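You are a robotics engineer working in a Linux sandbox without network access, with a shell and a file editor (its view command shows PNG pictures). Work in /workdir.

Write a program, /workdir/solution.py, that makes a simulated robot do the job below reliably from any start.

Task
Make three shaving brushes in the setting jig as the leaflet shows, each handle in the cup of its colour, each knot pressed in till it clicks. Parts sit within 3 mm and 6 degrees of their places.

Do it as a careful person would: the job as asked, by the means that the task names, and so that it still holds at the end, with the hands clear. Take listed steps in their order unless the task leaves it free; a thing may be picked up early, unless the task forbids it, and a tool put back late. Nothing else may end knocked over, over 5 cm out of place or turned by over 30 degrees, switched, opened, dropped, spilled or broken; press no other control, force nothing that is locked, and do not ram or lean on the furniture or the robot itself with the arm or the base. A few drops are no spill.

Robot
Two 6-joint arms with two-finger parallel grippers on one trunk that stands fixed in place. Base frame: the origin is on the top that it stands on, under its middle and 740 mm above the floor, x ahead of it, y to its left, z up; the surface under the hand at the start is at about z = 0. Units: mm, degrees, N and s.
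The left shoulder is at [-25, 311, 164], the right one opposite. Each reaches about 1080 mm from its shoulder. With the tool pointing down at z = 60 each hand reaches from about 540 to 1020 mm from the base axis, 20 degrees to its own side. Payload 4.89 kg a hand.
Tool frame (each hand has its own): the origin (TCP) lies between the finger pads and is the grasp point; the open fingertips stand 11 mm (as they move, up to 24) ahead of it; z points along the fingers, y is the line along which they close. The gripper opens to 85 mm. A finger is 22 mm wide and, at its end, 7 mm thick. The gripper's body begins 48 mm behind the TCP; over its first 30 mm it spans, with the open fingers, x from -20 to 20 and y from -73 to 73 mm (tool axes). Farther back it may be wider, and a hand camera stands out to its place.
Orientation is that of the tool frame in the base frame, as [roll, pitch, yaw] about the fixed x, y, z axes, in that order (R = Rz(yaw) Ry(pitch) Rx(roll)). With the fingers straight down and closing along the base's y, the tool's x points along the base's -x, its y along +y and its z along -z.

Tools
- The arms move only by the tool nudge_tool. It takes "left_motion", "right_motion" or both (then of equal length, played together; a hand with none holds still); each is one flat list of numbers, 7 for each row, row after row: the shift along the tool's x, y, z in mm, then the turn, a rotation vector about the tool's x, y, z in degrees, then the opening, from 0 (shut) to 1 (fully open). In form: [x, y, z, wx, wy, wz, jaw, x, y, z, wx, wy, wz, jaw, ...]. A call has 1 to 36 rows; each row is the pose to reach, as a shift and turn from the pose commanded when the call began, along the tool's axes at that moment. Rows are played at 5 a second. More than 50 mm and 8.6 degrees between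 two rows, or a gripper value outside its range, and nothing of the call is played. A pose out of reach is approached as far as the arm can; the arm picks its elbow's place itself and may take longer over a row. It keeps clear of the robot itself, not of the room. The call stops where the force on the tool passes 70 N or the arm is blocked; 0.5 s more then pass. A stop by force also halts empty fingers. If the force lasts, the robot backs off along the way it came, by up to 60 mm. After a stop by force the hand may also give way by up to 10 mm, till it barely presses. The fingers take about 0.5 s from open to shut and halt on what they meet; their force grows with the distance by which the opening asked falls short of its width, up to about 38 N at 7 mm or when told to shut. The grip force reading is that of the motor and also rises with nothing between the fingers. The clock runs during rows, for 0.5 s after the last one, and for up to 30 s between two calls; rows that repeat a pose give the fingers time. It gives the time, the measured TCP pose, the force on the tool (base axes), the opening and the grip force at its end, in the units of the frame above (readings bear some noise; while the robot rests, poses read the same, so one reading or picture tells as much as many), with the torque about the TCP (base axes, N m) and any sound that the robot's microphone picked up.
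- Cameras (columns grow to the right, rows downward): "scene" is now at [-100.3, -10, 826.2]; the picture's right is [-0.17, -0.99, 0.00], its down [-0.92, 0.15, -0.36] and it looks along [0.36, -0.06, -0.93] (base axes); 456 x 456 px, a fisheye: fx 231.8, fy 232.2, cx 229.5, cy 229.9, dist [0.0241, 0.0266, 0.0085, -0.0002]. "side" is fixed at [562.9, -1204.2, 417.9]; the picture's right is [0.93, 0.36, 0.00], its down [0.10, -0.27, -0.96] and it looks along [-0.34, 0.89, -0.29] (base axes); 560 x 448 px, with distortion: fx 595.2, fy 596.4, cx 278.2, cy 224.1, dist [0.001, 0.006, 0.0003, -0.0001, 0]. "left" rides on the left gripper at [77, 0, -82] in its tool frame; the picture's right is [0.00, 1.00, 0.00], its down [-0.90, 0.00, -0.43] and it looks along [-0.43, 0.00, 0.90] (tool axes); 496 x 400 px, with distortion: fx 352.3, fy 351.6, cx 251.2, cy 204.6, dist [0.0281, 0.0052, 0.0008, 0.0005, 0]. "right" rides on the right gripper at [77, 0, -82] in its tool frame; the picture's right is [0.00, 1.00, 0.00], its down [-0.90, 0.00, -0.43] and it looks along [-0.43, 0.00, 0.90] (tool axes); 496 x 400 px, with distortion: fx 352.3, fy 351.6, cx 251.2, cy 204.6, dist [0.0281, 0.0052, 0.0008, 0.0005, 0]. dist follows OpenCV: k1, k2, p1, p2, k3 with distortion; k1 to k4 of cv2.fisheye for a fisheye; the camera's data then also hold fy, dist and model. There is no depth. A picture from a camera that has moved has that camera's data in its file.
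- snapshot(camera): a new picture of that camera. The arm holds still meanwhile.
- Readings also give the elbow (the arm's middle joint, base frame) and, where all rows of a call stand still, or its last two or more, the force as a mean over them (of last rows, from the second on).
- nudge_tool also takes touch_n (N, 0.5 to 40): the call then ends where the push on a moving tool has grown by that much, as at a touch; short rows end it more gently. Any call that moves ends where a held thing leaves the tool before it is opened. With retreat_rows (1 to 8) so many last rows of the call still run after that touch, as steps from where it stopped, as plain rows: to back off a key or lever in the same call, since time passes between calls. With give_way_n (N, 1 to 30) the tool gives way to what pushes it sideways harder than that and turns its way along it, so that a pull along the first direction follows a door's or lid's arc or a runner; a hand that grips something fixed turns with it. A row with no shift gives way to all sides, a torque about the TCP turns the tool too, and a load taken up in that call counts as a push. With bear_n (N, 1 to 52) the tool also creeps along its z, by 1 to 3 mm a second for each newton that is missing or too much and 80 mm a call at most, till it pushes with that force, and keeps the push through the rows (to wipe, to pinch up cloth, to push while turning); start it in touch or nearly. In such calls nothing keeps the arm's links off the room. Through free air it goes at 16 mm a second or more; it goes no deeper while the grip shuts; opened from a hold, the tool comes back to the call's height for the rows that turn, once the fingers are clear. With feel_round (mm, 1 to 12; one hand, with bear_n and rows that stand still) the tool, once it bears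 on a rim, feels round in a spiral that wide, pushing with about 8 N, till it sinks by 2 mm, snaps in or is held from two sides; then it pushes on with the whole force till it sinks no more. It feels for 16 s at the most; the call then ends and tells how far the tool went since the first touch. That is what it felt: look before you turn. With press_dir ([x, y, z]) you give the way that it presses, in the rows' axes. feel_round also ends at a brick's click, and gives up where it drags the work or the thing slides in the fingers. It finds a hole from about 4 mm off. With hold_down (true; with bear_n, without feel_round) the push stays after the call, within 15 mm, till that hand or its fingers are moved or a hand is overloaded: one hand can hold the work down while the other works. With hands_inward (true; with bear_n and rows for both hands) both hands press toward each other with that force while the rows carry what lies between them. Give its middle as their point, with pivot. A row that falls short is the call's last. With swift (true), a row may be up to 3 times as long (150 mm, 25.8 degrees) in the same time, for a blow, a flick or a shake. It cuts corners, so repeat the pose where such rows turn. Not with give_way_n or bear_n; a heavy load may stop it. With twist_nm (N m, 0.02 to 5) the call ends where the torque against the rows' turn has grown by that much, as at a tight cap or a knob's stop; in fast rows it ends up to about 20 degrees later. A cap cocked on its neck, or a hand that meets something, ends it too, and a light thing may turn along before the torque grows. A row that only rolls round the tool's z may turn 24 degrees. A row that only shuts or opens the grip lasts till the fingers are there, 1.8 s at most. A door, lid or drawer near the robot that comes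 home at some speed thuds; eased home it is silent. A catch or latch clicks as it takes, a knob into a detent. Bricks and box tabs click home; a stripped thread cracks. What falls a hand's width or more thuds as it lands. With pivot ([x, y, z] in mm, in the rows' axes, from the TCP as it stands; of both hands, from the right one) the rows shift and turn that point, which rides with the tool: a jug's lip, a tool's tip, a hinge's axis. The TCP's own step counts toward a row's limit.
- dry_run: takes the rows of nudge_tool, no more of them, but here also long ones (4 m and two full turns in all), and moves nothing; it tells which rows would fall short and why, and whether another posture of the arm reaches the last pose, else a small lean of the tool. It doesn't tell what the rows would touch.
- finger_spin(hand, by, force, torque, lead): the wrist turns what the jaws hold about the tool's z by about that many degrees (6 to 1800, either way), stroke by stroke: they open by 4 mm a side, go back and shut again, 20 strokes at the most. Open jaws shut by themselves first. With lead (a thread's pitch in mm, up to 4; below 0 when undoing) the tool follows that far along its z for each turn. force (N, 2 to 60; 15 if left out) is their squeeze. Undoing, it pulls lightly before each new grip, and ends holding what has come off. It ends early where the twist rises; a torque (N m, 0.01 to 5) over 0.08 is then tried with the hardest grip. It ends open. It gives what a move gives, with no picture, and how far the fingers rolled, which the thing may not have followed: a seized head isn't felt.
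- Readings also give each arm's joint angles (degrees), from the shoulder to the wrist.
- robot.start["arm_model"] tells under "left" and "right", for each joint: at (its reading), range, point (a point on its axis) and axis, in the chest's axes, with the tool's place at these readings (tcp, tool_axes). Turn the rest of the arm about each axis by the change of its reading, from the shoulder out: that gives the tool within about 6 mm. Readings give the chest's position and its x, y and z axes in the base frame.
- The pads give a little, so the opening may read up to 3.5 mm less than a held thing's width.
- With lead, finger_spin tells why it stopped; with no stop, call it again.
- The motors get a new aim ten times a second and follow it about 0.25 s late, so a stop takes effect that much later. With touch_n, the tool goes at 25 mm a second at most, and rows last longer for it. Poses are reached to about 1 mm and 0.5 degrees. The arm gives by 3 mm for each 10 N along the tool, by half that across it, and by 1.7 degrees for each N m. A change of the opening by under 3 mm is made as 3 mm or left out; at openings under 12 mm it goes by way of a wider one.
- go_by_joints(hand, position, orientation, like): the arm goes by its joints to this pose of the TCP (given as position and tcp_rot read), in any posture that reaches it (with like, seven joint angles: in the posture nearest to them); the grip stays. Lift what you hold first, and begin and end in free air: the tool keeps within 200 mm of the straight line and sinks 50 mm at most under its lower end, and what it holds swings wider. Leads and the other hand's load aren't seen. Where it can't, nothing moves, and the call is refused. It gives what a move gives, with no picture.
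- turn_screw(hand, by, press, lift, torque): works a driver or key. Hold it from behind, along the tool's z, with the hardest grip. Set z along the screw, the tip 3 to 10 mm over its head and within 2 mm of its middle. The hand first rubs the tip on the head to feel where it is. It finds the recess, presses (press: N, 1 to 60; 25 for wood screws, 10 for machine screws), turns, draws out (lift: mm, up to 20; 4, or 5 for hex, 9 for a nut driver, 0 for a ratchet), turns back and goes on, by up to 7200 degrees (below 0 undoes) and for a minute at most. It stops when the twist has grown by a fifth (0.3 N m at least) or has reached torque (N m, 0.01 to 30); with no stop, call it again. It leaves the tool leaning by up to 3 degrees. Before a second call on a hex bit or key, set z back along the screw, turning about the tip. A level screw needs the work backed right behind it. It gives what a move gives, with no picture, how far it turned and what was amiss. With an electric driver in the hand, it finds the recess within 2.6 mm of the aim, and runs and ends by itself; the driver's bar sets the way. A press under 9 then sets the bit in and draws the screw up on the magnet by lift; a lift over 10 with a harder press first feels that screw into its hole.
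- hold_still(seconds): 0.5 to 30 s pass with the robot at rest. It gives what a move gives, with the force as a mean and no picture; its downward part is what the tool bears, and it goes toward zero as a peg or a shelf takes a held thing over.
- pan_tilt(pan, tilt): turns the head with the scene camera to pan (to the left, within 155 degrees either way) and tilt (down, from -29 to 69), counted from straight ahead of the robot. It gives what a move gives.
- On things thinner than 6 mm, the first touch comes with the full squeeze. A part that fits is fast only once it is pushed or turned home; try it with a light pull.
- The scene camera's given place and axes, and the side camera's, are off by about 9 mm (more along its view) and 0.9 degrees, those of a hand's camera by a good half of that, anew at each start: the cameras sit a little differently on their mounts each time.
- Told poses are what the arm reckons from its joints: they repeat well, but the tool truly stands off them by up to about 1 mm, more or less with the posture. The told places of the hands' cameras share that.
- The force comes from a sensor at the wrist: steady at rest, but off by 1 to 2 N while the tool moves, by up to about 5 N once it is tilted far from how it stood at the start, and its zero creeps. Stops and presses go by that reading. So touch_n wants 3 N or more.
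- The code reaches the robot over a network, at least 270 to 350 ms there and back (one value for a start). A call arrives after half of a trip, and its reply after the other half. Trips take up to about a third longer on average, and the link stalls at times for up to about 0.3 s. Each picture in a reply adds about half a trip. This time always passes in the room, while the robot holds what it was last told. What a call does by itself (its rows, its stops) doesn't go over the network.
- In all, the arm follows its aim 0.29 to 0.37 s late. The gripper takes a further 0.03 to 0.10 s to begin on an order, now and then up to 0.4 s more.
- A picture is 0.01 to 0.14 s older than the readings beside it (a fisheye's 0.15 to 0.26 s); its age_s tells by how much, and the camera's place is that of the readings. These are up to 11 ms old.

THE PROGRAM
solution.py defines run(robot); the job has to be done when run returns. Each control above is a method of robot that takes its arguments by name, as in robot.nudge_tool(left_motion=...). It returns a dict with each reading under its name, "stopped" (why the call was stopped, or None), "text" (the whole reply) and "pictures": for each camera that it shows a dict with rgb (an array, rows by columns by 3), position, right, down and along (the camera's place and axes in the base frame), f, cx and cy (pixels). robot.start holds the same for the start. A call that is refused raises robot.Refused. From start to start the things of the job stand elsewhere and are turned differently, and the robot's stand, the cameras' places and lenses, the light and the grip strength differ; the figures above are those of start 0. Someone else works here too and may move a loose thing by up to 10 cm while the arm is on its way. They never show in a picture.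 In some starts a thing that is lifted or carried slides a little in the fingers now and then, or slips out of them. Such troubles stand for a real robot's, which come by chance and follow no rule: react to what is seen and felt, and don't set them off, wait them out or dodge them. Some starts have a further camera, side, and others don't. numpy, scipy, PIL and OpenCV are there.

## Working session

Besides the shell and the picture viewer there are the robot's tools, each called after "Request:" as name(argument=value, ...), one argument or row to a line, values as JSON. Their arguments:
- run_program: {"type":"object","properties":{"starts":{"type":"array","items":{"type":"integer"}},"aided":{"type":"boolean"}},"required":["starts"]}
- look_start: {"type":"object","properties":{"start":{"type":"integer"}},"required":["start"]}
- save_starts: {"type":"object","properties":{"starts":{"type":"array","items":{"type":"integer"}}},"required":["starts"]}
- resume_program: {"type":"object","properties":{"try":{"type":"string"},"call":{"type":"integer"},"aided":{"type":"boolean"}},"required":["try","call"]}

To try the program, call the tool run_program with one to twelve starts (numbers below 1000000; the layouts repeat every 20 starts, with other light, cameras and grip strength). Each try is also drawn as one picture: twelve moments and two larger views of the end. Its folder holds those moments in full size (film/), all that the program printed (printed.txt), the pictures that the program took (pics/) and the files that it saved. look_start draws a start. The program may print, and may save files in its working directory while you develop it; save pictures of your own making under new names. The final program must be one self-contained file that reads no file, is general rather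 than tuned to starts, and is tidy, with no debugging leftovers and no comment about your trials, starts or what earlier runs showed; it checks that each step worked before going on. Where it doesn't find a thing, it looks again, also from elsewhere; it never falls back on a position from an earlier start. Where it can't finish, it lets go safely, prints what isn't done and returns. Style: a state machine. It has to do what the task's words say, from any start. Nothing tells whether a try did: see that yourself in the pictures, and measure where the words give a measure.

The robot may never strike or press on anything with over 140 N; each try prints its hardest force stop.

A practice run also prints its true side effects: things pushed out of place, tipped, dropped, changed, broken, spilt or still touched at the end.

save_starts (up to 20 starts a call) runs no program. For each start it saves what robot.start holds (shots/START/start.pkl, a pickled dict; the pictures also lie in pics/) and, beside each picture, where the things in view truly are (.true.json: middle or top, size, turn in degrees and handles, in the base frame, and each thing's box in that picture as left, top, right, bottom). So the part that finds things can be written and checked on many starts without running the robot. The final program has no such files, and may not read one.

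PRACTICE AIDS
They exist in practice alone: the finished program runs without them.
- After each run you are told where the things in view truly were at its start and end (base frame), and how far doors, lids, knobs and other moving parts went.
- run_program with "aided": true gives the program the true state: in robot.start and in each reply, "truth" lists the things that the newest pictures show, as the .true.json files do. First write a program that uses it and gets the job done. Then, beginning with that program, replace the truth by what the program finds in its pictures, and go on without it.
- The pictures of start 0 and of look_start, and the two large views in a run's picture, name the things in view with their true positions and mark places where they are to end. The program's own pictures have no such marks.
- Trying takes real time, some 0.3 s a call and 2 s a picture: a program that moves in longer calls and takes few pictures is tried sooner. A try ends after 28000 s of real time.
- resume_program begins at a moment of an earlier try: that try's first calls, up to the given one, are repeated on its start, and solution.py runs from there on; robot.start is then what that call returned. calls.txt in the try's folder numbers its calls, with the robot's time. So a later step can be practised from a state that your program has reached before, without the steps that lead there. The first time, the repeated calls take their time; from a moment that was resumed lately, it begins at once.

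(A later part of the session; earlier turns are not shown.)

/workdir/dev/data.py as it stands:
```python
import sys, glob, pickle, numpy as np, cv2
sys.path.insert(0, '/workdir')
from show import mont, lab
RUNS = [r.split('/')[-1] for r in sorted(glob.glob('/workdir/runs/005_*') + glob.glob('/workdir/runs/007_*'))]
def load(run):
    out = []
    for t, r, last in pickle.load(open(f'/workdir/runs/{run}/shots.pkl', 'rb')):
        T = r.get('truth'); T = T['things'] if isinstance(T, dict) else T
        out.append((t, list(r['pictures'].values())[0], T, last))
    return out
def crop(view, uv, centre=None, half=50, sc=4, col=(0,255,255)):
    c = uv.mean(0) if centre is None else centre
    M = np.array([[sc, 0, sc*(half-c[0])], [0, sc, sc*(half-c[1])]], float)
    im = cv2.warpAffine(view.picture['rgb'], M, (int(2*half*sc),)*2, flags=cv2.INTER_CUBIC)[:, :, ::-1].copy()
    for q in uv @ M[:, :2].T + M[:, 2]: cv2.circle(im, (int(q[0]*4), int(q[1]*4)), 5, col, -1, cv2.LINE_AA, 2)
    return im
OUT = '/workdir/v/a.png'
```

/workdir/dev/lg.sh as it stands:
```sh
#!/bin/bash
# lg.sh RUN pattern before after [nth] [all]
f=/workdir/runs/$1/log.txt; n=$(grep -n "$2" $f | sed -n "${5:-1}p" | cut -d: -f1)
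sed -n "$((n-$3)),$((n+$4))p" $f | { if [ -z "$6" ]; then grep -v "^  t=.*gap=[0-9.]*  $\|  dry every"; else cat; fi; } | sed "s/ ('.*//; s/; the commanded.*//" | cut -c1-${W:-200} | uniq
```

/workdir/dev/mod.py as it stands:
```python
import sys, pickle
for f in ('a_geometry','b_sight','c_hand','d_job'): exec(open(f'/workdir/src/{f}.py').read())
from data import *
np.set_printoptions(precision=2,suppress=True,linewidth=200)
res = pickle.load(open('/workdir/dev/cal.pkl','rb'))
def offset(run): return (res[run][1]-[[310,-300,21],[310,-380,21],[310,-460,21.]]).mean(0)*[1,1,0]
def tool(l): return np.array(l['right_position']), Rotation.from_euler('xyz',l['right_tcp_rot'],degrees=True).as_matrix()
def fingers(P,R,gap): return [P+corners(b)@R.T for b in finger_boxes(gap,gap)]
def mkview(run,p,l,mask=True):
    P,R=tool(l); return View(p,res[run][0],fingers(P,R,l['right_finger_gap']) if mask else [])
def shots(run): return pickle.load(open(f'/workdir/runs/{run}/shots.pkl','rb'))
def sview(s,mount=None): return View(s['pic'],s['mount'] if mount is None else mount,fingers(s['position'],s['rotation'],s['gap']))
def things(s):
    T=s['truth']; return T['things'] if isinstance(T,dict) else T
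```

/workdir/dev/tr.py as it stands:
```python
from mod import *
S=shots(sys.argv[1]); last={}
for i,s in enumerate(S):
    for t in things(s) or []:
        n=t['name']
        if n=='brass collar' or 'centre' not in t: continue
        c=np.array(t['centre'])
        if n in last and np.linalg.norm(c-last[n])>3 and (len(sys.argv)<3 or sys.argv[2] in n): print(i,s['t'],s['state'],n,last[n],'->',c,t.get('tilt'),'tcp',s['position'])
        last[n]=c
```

Request:
run_program(
  starts=[2,18,1,3,7,12,14,16],
  aided=true,
)

```text
start 2: the program ran to its end; ended at 883 s after 542 calls; force stops 0; side effects: none; picture: runs/016_start2/film.png
truly, at the start (base frame, mm): black handle middle [390.0, -180.0, 37.0], turned -90.0 degrees; brass collar middle [250.0, -105.0, 14.0], turned -90.0 degrees; red handle middle [250.0, -180.0, 37.0], turned -90.0 degrees; brass collar middle [320.0, -105.0, 14.0], turned -90.0 degrees; green handle middle [320.0, -180.0, 37.0], turned -90.0 degrees; brass collar middle [390.0, -105.0, 14.0], turned -90.0 degrees; white bristle knot middle [320.0, -595.0, 42.0], turned -90.0 degrees; brown bristle knot middle [390.0, -595.0, 42.0], turned -90.0 degrees; black bristle knot middle [250.0, -595.0, 42.0], turned -90.0 degrees; setting jig middle [310.0, -380.0, 21.0], turned -90.0 degrees; shaving brush kit board middle [335.0, -380.0, 11.0], turned -90.0 degrees; leaflet middle [607.0, -386.0, 133.0], turned -89.0 degrees
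truly, at the end (base frame, mm): black handle middle [311.0, -300.0, 49.0], turned -90.0 degrees; brass collar middle [311.0, -381.0, 70.0], turned -91.0 degrees; red handle middle [311.0, -381.0, 49.0], turned -84.0 degrees; brass collar middle [310.0, -461.0, 70.0], turned -87.0 degrees; green handle middle [311.0, -461.0, 49.0], turned -90.0 degrees; brass collar middle [311.0, -299.0, 70.0], turned -90.0 degrees; white bristle knot middle [311.0, -300.0, 98.0], turned -90.0 degrees; brown bristle knot middle [311.0, -381.0, 98.0], turned -25.0 degrees; black bristle knot middle [311.0, -461.0, 98.0], turned -90.0 degrees; setting jig middle [310.0, -380.0, 21.0], turned -90.0 degrees; shaving brush kit board middle [335.0, -380.0, 11.0], turned -90.0 degrees; leaflet middle [607.0, -386.0, 133.0], turned -89.0 degrees
DROP red handle lateral 0
insert: the held thing left the tool
carry: stopped in row 7 (right hand): the held thing left the tool; the commanded pose is now the measured one
DROP collar carry 1
carry: the held thing left the tool
grasp: the fingers met something on their way to the collar
DROP white knot lateral 0
insert: the held thing left the tool
check: the brown knot is not seen in its place
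set_down brown knot
set_down brown knot

start 18: the program ran to its end; ended at 658 s after 412 calls; force stops 0; side effects: none; picture: runs/016_start18/film.png
truly, at the start (base frame, mm): black handle middle [390.0, -180.0, 37.0], turned -90.0 degrees; brass collar middle [250.0, -105.0, 14.0], turned -90.0 degrees; red handle middle [250.0, -180.0, 37.0], turned -90.0 degrees; brass collar middle [320.0, -105.0, 14.0], turned -90.0 degrees; green handle middle [320.0, -180.0, 37.0], turned -90.0 degrees; brass collar middle [390.0, -105.0, 14.0], turned -90.0 degrees; white bristle knot middle [320.0, -595.0, 42.0], turned -90.0 degrees; brown bristle knot middle [390.0, -595.0, 42.0], turned -90.0 degrees; black bristle knot middle [250.0, -595.0, 42.0], turned -90.0 degrees; setting jig middle [310.0, -380.0, 21.0], turned -90.0 degrees; shaving brush kit board middle [335.0, -380.0, 11.0], turned -90.0 degrees; leaflet middle [600.0, -380.0, 133.0], turned -90.0 degrees
truly, at the end (base frame, mm): black handle middle [310.0, -300.0, 49.0], turned -90.0 degrees; brass collar middle [310.0, -461.0, 70.0], turned -13.0 degrees; red handle middle [309.0, -380.0, 49.0], turned -90.0 degrees; brass collar middle [309.0, -380.0, 70.0], turned -89.0 degrees; green handle middle [310.0, -461.0, 49.0], turned -133.0 degrees; brass collar middle [309.0, -300.0, 70.0], turned -89.0 degrees; white bristle knot middle [310.0, -300.0, 98.0], turned -91.0 degrees; brown bristle knot middle [309.0, -380.0, 98.0], turned -90.0 degrees; black bristle knot middle [310.0, -461.0, 98.0], turned -90.0 degrees; setting jig middle [310.0, -380.0, 21.0], turned -90.0 degrees; shaving brush kit board middle [335.0, -380.0, 11.0], turned -90.0 degrees; leaflet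 middle [600.0, -380.0, 133.0], turned -90.0 degrees
DROP green handle lateral 1
insert: the held thing left the tool
set_down green handle
DROP collar lateral 2
insert: the held thing left the tool
DROP white knot lateral 1
insert: the held thing left the tool

start 1: the program ran to its end; ended at 783 s after 471 calls; force stops 0; side effects: none; picture: runs/016_start1/film.png
truly, at the start (base frame, mm): black handle middle [390.0, -180.0, 37.0], turned -90.0 degrees; brass collar middle [250.0, -105.0, 14.0], turned -90.0 degrees; red handle middle [250.0, -180.0, 37.0], turned -90.0 degrees; brass collar middle [320.0, -105.0, 14.0], turned -90.0 degrees; green handle middle [320.0, -180.0, 37.0], turned -90.0 degrees; brass collar middle [390.0, -105.0, 14.0], turned -90.0 degrees; white bristle knot middle [320.0, -595.0, 42.0], turned -90.0 degrees; brown bristle knot middle [390.0, -595.0, 42.0], turned -90.0 degrees; black bristle knot middle [250.0, -595.0, 42.0], turned -90.0 degrees; setting jig middle [310.0, -380.0, 21.0], turned -90.0 degrees; shaving brush kit board middle [335.0, -380.0, 11.0], turned -90.0 degrees; leaflet middle [613.0, -387.0, 133.0], turned -89.0 degrees
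truly, at the end (base frame, mm): black handle middle [309.0, -300.0, 49.0], turned -89.0 degrees; brass collar middle [310.0, -461.0, 70.0], turned -90.0 degrees; red handle middle [310.0, -380.0, 49.0], turned -30.0 degrees; brass collar middle [309.0, -299.0, 70.0], turned -89.0 degrees; green handle middle [310.0, -461.0, 49.0], turned -76.0 degrees; brass collar middle [310.0, -380.0, 70.0], turned -84.0 degrees; white bristle knot middle [309.0, -300.0, 98.0], turned -45.0 degrees; brown bristle knot middle [310.0, -380.0, 98.0], turned -90.0 degrees; black bristle knot middle [310.0, -461.0, 98.0], turned -90.0 degrees; setting jig middle [310.0, -380.0, 21.0], turned -90.0 degrees; shaving brush kit board middle [335.0, -380.0, 11.0], turned -90.0 degrees; leaflet middle [613.0, -387.0, 133.0], turned -89.0 degrees
DROP red handle carry 4
carry: the held thing left the tool
grasp: the green handle is not between the fingers
DROP collar lateral 0
insert: the held thing left the tool
set_down collar
DROP white knot lateral 2
insert: the held thing left the tool
set_down white knot

start 3: the program ran to its end; ended at 758 s after 436 calls; force stops 0; side effects: none; picture: runs/016_start3/film.png
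truly, at the start (base frame, mm): black handle middle [390.0, -180.0, 37.0], turned -90.0 degrees; brass collar middle [250.0, -105.0, 14.0], turned -90.0 degrees; red handle middle [250.0, -180.0, 37.0], turned -90.0 degrees; brass collar middle [320.0, -105.0, 14.0], turned -90.0 degrees; green handle middle [320.0, -180.0, 37.0], turned -90.0 degrees; brass collar middle [390.0, -105.0, 14.0], turned -90.0 degrees; white bristle knot middle [320.0, -595.0, 42.0], turned -90.0 degrees; brown bristle knot middle [390.0, -595.0, 42.0], turned -90.0 degrees; black bristle knot middle [250.0, -595.0, 42.0], turned -90.0 degrees; blue work t-shirt middle [107.0, -1003.0, 44.0], its own corners (two of the hem, then the upper outer ends) [[116.0, -1097.0, 3.0], [89.0, -993.0, 2.0], [236.0, -1084.0, 12.0], [48.0, -1072.0, 1.0]], the middle of its top edge [140.0, -893.0, 5.0], 12% lying open; setting jig middle [310.0, -380.0, 21.0], turned -90.0 degrees; shaving brush kit board middle [335.0, -380.0, 11.0], turned -90.0 degrees
truly, at the end (base frame, mm): black handle middle [310.0, -299.0, 49.0], turned -90.0 degrees; brass collar middle [310.0, -459.0, 70.0], turned -90.0 degrees; red handle middle [311.0, -380.0, 49.0], turned -90.0 degrees; brass collar middle [311.0, -380.0, 70.0], turned -118.0 degrees; green handle middle [310.0, -459.0, 49.0], turned -90.0 degrees; brass collar middle [310.0, -300.0, 70.0], turned -88.0 degrees; white bristle knot middle [310.0, -299.0, 98.0], turned -173.0 degrees; brown bristle knot middle [311.0, -380.0, 98.0], turned -90.0 degrees; black bristle knot middle [310.0, -459.0, 98.0], turned -90.0 degrees; setting jig middle [310.0, -380.0, 21.0], turned -90.0 degrees; shaving brush kit board middle [335.0, -380.0, 11.0],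 turned -90.0 degrees; leaflet middle [616.0, -392.0, 133.0], turned -90.0 degrees
DROP green handle lateral 0
insert: the held thing left the tool
carry: stopped in row 7 (right hand): the held thing left the tool; the commanded pose is now the measured one
DROP collar descent 1
insert: the held thing left the tool
DROP white knot lateral 2
insert: the held thing left the tool
set_down white knot

start 7: the program ran to its end; ended at 668 s after 366 calls; force stops 0; side effects: none; picture: runs/016_start7/film.png
truly, at the start (base frame, mm): black handle middle [390.0, -180.0, 37.0], turned -90.0 degrees; brass collar middle [250.0, -105.0, 14.0], turned -90.0 degrees; red handle middle [250.0, -180.0, 37.0], turned -90.0 degrees; brass collar middle [320.0, -105.0, 14.0], turned -90.0 degrees; green handle middle [320.0, -180.0, 37.0], turned -90.0 degrees; brass collar middle [390.0, -105.0, 14.0], turned -90.0 degrees; white bristle knot middle [320.0, -595.0, 42.0], turned -90.0 degrees; brown bristle knot middle [390.0, -595.0, 42.0], turned -90.0 degrees; black bristle knot middle [250.0, -595.0, 42.0], turned -90.0 degrees; leaflet middle [605.0, -364.0, 133.0], turned -91.0 degrees; setting jig middle [310.0, -380.0, 21.0], turned -90.0 degrees; shaving brush kit board middle [335.0, -380.0, 11.0], turned -90.0 degrees
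truly, at the end (base frame, mm): black handle middle [310.0, -300.0, 49.0], turned -89.0 degrees; brass collar middle [310.0, -461.0, 70.0], turned -89.0 degrees; red handle middle [311.0, -380.0, 49.0], turned -90.0 degrees; brass collar middle [309.0, -300.0, 70.0], turned -90.0 degrees; green handle middle [310.0, -461.0, 49.0], turned -91.0 degrees; brass collar middle [310.0, -380.0, 70.0], turned -87.0 degrees; white bristle knot middle [310.0, -300.0, 98.0], turned -90.0 degrees; brown bristle knot middle [311.0, -380.0, 98.0], turned -89.0 degrees; black bristle knot middle [310.0, -461.0, 98.0], turned -90.0 degrees; setting jig middle [310.0, -380.0, 21.0], turned -90.0 degrees; shaving brush kit board middle [335.0, -380.0, 11.0], turned -90.0 degrees; leaflet middle [605.0, -364.0, 133.0], turned -91.0 degrees
DROP green handle descent 0
insert: the held thing left the tool
DROP collar descent 5
insert: the held thing left the tool
DROP brown knot carry 1
carry: the held thing left the tool

start 12: the program ran to its end; ended at 1194 s after 607 calls; force stops 0; side effects: none; picture: runs/016_start12/film.png
truly, at the start (base frame, mm): black handle middle [390.0, -180.0, 37.0], turned -90.0 degrees; brass collar middle [250.0, -105.0, 14.0], turned -90.0 degrees; red handle middle [250.0, -180.0, 37.0], turned -90.0 degrees; brass collar middle [320.0, -105.0, 14.0], turned -90.0 degrees; green handle middle [320.0, -180.0, 37.0], turned -90.0 degrees; brass collar middle [390.0, -105.0, 14.0], turned -90.0 degrees; white bristle knot middle [320.0, -595.0, 42.0], turned -90.0 degrees; brown bristle knot middle [390.0, -595.0, 42.0], turned -90.0 degrees; black bristle knot middle [250.0, -595.0, 42.0], turned -90.0 degrees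; blue work t-shirt middle [107.0, -1003.0, 44.0], its own corners (two of the hem, then the upper outer ends) [[116.0, -1097.0, 3.0], [89.0, -993.0, 2.0], [236.0, -1084.0, 12.0], [48.0, -1072.0, 1.0]], the middle of its top edge [140.0, -893.0, 5.0], 12% lying open; leaflet middle [615.0, -395.0, 133.0], turned -90.0 degrees
truly, at the end (base frame, mm): black handle middle [309.0, -300.0, 49.0], turned -90.0 degrees; brass collar middle [346.0, -299.0, 25.0], turned -65.0 degrees; red handle middle [309.0, -380.0, 49.0], turned -90.0 degrees; brass collar middle [309.0, -300.0, 70.0], turned -43.0 degrees; green handle middle [310.0, -460.0, 49.0], turned -90.0 degrees; brass collar middle [309.0, -381.0, 70.0], turned -90.0 degrees; white bristle knot middle [309.0, -300.0, 98.0], turned -90.0 degrees; brown bristle knot middle [309.0, -380.0, 98.0], turned -163.0 degrees; black bristle knot middle [250.0, -595.0, 42.0], turned -90.0 degrees; setting jig middle [310.0, -380.0, 21.0], turned -90.0 degrees; shaving brush kit board middle [335.0, -380.0, 11.0], turned -90.0 degrees; leaflet middle [615.0, -395.0, 133.0], turned -90.0 degrees
DROP black handle descent 3
insert: the held thing left the tool
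DROP collar lateral 1
insert: the held thing left the tool
approach: the collar is no longer where it was seen
approach: the collar is no longer where it was seen
approach: the collar is no longer where it was seen
DROP brown knot lateral 0
insert: the held thing left the tool
set_down brown knot
Not done: the collar of the brush in the green cup
Not done: the black knot of the brush in the green cup

start 14: the program ran to its end; ended at 624 s after 377 calls; force stops 0; side effects: none; picture: runs/016_start14/film.png
truly, at the start (base frame, mm): black handle middle [390.0, -180.0, 37.0], turned -90.0 degrees; brass collar middle [250.0, -105.0, 14.0], turned -90.0 degrees; red handle middle [250.0, -180.0, 37.0], turned -90.0 degrees; brass collar middle [320.0, -105.0, 14.0], turned -90.0 degrees; green handle middle [320.0, -180.0, 37.0], turned -90.0 degrees; brass collar middle [390.0, -105.0, 14.0], turned -90.0 degrees; white bristle knot middle [320.0, -595.0, 42.0], turned -90.0 degrees; brown bristle knot middle [390.0, -595.0, 42.0], turned -90.0 degrees; black bristle knot middle [250.0, -595.0, 42.0], turned -90.0 degrees; blue work t-shirt middle [107.0, -1003.0, 44.0], its own corners (two of the hem, then the upper outer ends) [[116.0, -1097.0, 3.0], [89.0, -993.0, 2.0], [236.0, -1084.0, 12.0], [48.0, -1072.0, 1.0]], the middle of its top edge [140.0, -893.0, 5.0], 12% lying open
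truly, at the end (base frame, mm): black handle middle [309.0, -300.0, 49.0], turned -90.0 degrees; brass collar middle [309.0, -461.0, 70.0], turned -89.0 degrees; red handle middle [309.0, -380.0, 49.0], turned -90.0 degrees; brass collar middle [309.0, -380.0, 70.0], turned -86.0 degrees; green handle middle [309.0, -461.0, 49.0], turned -90.0 degrees; brass collar middle [310.0, -300.0, 70.0], turned -89.0 degrees; white bristle knot middle [309.0, -300.0, 98.0], turned -90.0 degrees; brown bristle knot middle [309.0, -380.0, 98.0], turned -90.0 degrees; black bristle knot middle [309.0, -461.0, 98.0], turned -88.0 degrees; setting jig middle [310.0, -380.0, 21.0], turned -90.0 degrees; shaving brush kit board middle [335.0, -380.0, 11.0], turned -90.0 degrees; leaflet middle [610.0, -406.0, 133.0], turned -89.0 degrees
DROP red handle carry 2
carry: the held thing left the tool
DROP collar lateral 2
insert: the held thing left the tool
DROP black knot carry 0
carry: the held thing left the tool

start 16: the program ran to its end; ended at 612 s after 389 calls; force stops 0; side effects: none; picture: runs/016_start16/film.png
truly, at the start (base frame, mm): black handle middle [390.0, -180.0, 37.0], turned -90.0 degrees; brass collar middle [250.0, -105.0, 14.0], turned -90.0 degrees; red handle middle [250.0, -180.0, 37.0], turned -90.0 degrees; brass collar middle [320.0, -105.0, 14.0], turned -90.0 degrees; green handle middle [320.0, -180.0, 37.0], turned -90.0 degrees; brass collar middle [390.0, -105.0, 14.0], turned -90.0 degrees; white bristle knot middle [320.0, -595.0, 42.0], turned -90.0 degrees; brown bristle knot middle [390.0, -595.0, 42.0], turned -90.0 degrees; black bristle knot middle [250.0, -595.0, 42.0], turned -90.0 degrees; leaflet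 middle [613.0, -401.0, 133.0], turned -89.0 degrees; setting jig middle [310.0, -380.0, 21.0], turned -90.0 degrees; shaving brush kit board middle [335.0, -380.0, 11.0], turned -90.0 degrees; blue work t-shirt middle [107.0, -1003.0, 44.0], its own corners (two of the hem, then the upper outer ends) [[116.0, -1097.0, 3.0], [89.0, -993.0, 2.0], [236.0, -1084.0, 12.0], [48.0, -1072.0, 1.0]], the middle of its top edge [140.0, -893.0, 5.0], 12% lying open
truly, at the end (base frame, mm): black handle middle [310.0, -300.0, 49.0], turned -89.0 degrees; brass collar middle [309.0, -379.0, 70.0], turned -90.0 degrees; red handle middle [309.0, -379.0, 49.0], turned -83.0 degrees; brass collar middle [309.0, -300.0, 70.0], turned -90.0 degrees; green handle middle [309.0, -460.0, 49.0], turned -90.0 degrees; brass collar middle [309.0, -460.0, 70.0], turned -84.0 degrees; white bristle knot middle [310.0, -300.0, 98.0], turned -89.0 degrees; brown bristle knot middle [309.0, -379.0, 98.0], turned -90.0 degrees; black bristle knot middle [309.0, -460.0, 98.0], turned -89.0 degrees; setting jig middle [310.0, -380.0, 21.0], turned -90.0 degrees; shaving brush kit board middle [335.0, -380.0, 11.0], turned -90.0 degrees; leaflet middle [613.0, -401.0, 133.0], turned -89.0 degrees
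grasp: the red handle is not between the fingers
DROP red handle lateral 0
insert: the held thing left the tool
DROP collar lateral 1
insert: the held thing left the tool
```

```bash
cd /workdir/dev && W=150 ./lg.sh 016_start2 "row 7" 7 0 1 all;  W=150 ./lg.sh 016_start3 "row 7" 7 0 1 all; W=130 ./lg.sh 016_start2 "not seen in its" 36 0 1 all; W=150 ./lg.sh 016_start12 "no longer" 14 0; python tr.py 016_start2 brown | cut -c1-150
```

```text
  t=265.9 n=13 p=[320.1, -104.5, 33.3] r=[-180.0, 0.0, -179.8] F=[-0.7, -0.2, 0.5] gap=51.9  
  SNAP 34
  ~ locate [ 320.6 -104.9    9.1] tilt 0 e 0.88 m 0.49
  t=268.4 n=4 p=[320.1, -104.4, 33.4] r=[-180.0, 0.0, -179.8] F=[-0.5, -0.3, 0.4] gap=33.6  
= load [-0.5  0.  24.3] [ 0. -0.] 
carry
  t=269.6 n=1 p=[319.9, -104.7, 56.9] r=[-180.0, 0.0, -179.8] F=[0.0, -0.7, -0.5] gap=33.6  
  t=271.9 n=7 p=[361.1, -249.0, 57.5] r=[180.0, -0.2, 179.9] F=[-0.1, -0.1, -0.2] gap=0.0 stopped in row 7 (right hand): the held thing left the tool
  t=330.7 n=13 p=[321.0, -104.6, 33.0] r=[-180.0, -0.2, -179.9] F=[0.2, -0.3, 0.1] gap=52.4  
  SNAP 41
  ~ locate [ 321.  -104.6    8.7] tilt 0 e 0.87 m 0.54
  t=333.3 n=4 p=[321.0, -104.6, 33.2] r=[179.9, -0.2, -179.9] F=[0.3, -0.1, 0.2] gap=33.5  
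= load [-0.1 -0.  24.5] [0.2 0.1] 
carry
  t=334.6 n=1 p=[320.8, -104.6, 57.2] r=[-180.0, -0.2, -179.9] F=[0.6, -0.4, -0.9] gap=33.5  
  t=337.0 n=7 p=[362.0, -250.0, 57.2] r=[-180.0, -0.1, 179.7] F=[0.0, -0.4, -0.2] gap=0.0 stopped in row 7 (right hand): the held thing left the tool
  t=650.4 n=6 p=[362.3, -379.8, 90.0] r=[179.9, 0.0, -179.9] F=[-0.7, -0.3, -0.1] gap=33.2  
  t=652.1 n=4 p=[362.0, -379.8, 145.7] r=[179.9, 0.0, 179.7] F=[-0.8, 0.1, -0.7] gap=33.2  
aim
  SNAP 80
  dry every row is in reach
= load [-6.6 12.1 55.2] [  6.6 -11.8] target [ 309.8 -379.4   21.1]
insert
  t=655.0 n=4 p=[309.5, -380.1, 144.8] r=[-168.1, -6.5, 179.0] F=[-0.6, -0.1, 0.0] gap=33.2  
  t=656.4 n=2 p=[309.9, -380.1, 139.6] r=[-168.1, -6.7, 179.0] F=[-0.7, 0.0, 0.2] gap=33.2  
  t=659.7 n=14 p=[310.2, -379.4, 122.2] r=[-168.1, -6.7, 179.0] F=[-1.1, -0.6, 1.6] gap=33.2 TOUCH 
= depth 0.3
press
  t=661.3 n=3 p=[310.3, -379.4, 122.1] r=[-168.2, -6.7, 179.1] F=[-1.9, -0.5, 6.3] gap=33.2  
  t=662.9 n=3 p=[310.2, -379.2, 121.9] r=[-168.3, -6.6, 179.1] F=[-1.1, -0.6, 11.5] gap=33.2  
  t=664.5 n=3 p=[310.5, -379.0, 121.7] r=[-168.3, -6.6, 179.1] F=[-1.8, -0.6, 17.1] gap=33.2  
  t=666.1 n=3 p=[311.4, -379.4, 121.5] r=[-168.4, -6.7, 179.1] F=[-2.3, -0.7, 20.0] gap=33.2  
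  t=667.7 n=3 p=[311.8, -379.1, 121.1] r=[-168.1, -6.7, 179.0] F=[-0.2, -0.2, 25.1] gap=33.2  
  t=669.2 n=3 p=[312.5, -379.4, 120.8] r=[-168.1, -6.7, 179.0] F=[0.0, -0.5, 29.6] gap=33.2  
  t=670.9 n=3 p=[312.4, -379.8, 120.6] r=[-168.3, -6.7, 179.0] F=[-0.1, 0.5, 33.1] gap=33.2  
  t=672.4 n=3 p=[310.7, -379.0, 110.6] r=[-168.4, -6.7, 179.0] F=[0.4, -0.6, 0.9] gap=36.8  
  t=674.0 n=3 p=[310.6, -379.1, 109.4] r=[-168.3, -6.7, 179.0] F=[0.6, 2.0, 14.8] gap=36.4  
  t=675.6 n=3 p=[311.4, -379.4, 108.1] r=[-168.3, -6.5, 179.0] F=[2.1, 2.2, 16.0] gap=36.0  
  t=677.0 n=2 p=[311.1, -379.1, 108.0] r=[-168.1, -6.4, 179.0] F=[1.8, 0.3, 11.8] gap=35.6  
release
  t=679.6 n=3 p=[309.9, -379.6, 103.6] r=[-168.1, -6.4, 179.0] F=[-0.6, 0.0, 0.7] gap=53.2  
  t=681.6 n=5 p=[317.3, -366.3, 167.2] r=[-168.1, -6.4, 179.0] F=[-0.9, 0.0, -0.3] gap=53.2  
check
  t=682.8 n=1 p=[317.1, -366.3, 206.0] r=[-168.1, -6.3, 179.1] F=[-1.1, -0.2, -0.2] gap=53.2  
  t=684.2 n=2 p=[309.9, -379.5, 205.8] r=[-179.9, -0.2, 179.8] F=[-0.6, 0.6, 0.3] gap=53.2  
  t=685.5 n=2 p=[309.9, -379.6, 205.8] r=[-179.8, -0.2, 179.7] F=[-0.8, 0.8, 0.2] gap=53.2  
  SNAP 81
  ~ locate [ 307.  -380.3   65.1] tilt 0 e 0.32 m 0.08
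  t=688.3 n=6 p=[310.0, -379.2, 206.7] r=[179.8, 0.0, -145.1] F=[-0.5, 0.3, 0.0] gap=53.2  
  t=689.7 n=2 p=[310.0, -379.2, 206.7] r=[179.8, 0.0, -145.1] F=[-0.7, 0.5, 0.1] gap=53.2  
  SNAP 82
  ~ locate [ 307.6 -381.7   65.1] tilt 0 e 0.34 m 0.00
TROUBLE the brown knot is not seen in its place
  SNAP 73
  ~ locate [ 309.3 -379.6   65.1] tilt 0 e 0.81 m 0.15
choose
approach
  SNAP 74
  SNAP 75
  ~ triangulate [ 349.3 -297.4    2.7] tilt 3 e 0.01 m 0.08
  ~ triangulate [ 351.4 -295.    -3.8] tilt 35 e 0.14 m 0.16
TROUBLE the collar is no longer where it was seen
80 652.1 aim brown bristle knot [ 390. -595.   42.] -> [ 362. -375.  133.] 12 tcp [ 362.  -379.8  145.7]
81 685.5 check brown bristle knot [ 362. -375.  133.] -> [ 427. -379.   24.] 81 tcp [ 309.9 -379.6  205.8]
86 744.3 approach brown bristle knot [ 427. -379.   24.] -> [ 418. -215.   24.] 81 tcp [ 443.3 -261.7  198.7]
89 784.8 approach brown bristle knot [ 418. -215.   24.] -> [ 416. -214.   42.] 0 tcp [ 387.1 -166.8  199. ]
92 807.1 aim brown bristle knot [ 416. -214.   42.] -> [ 362. -380.  121.] 0 tcp [ 362.4 -380.5  145.1]
93 829.8 check brown bristle knot [ 362. -380.  121.] -> [ 311. -381.   98.] 0 tcp [ 309.8 -379.6  205.6]
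```

```bash
cd /workdir/dev && W=150 ./lg.sh 016_start2 "not seen in its" 50 0 1 all | head -15; python - <<'E'
from mod import *
ims=[]
for run,i in (('016_start2',78),('016_start2',79),('016_start2',80),('016_start12',74),('016_start12',75)):
    s=shots(run)[i]; im=s['pic']['rgb'][:,:,::-1].copy(); cv2.putText(im,f"{run} {i} {s['state']}",(5,15),0,.5,(0,255,255),1); ims.append(im)
    print([ (t['name'],t['centre'],t['tilt']) for t in things(s) if ('brown' in t['name'] or 'collar' in t['name'] and 20<t['centre'][2]<60) and 'centre' in t])
S=shots('016_start12'); i=[k for k,s in enumerate(S) if s['state']=='survey' and k>60][0]; im=S[i]['pic']['rgb'][:,:,::-1].copy(); cv2.putText(im,f"{i} survey",(5,15),0,.5,(0,255,255),1); ims.append(im)
cv2.imwrite(OUT,np.vstack([np.hstack(ims[:3]),np.hstack(ims[3:])]))
E
```

```text
= [ 390.1 -594.9    9.1] [0. 0. 1.]
grasp
  dry every row is in reach
  t=636.5 n=2 p=[388.9, -594.9, 124.9] r=[179.8, -0.1, 179.6] F=[-0.9, 0.3, 0.7] gap=51.7  
  t=637.7 n=1 p=[390.1, -595.0, 124.8] r=[179.8, -0.1, 179.6] F=[-1.0, 0.6, 0.4] gap=51.7  
  t=639.1 n=2 p=[389.8, -595.0, 111.4] r=[-179.7, -0.2, -179.9] F=[-1.1, -0.3, 0.5] gap=51.7  
  t=642.7 n=13 p=[390.2, -595.3, 66.0] r=[-179.7, -0.1, -179.9] F=[-0.4, 0.5, 1.1] gap=51.7  
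  SNAP 79
  ~ locate [ 390.  -594.7    9.1] tilt 0 e 0.43 m 0.77
  t=645.2 n=4 p=[390.2, -595.3, 66.3] r=[-179.7, -0.1, -179.9] F=[-0.7, 0.2, 0.9] gap=35.6  
= load [ 0.1  0.3 57.2] [ 0.1 -0.3] 
carry
  t=646.4 n=1 p=[390.2, -595.1, 90.0] r=[-179.7, -0.1, -179.9] F=[-0.9, 0.4, -0.3] gap=33.6  
  t=648.2 n=4 p=[361.6, -510.2, 89.8] r=[179.9, 0.0, -179.9] F=[-0.5, -0.1, 0.0] gap=33.2  
  t=650.4 n=6 p=[362.3, -379.8, 90.0] r=[179.9, 0.0, -179.9] F=[-0.7, -0.3, -0.1] gap=33.2  
[('brown bristle knot', [390.0, -595.0, 42.0], 0)]
[('brown bristle knot', [390.0, -595.0, 42.0], 0)]
[('brown bristle knot', [362.0, -375.0, 133.0], 12)]
[('brass collar', [345.0, -300.0, 25.0], 50), ('brown bristle knot', [390.0, -595.0, 42.0], 0)]
[('brass collar', [345.0, -300.0, 25.0], 50), ('brown bristle knot', [390.0, -595.0, 42.0], 0)]
```

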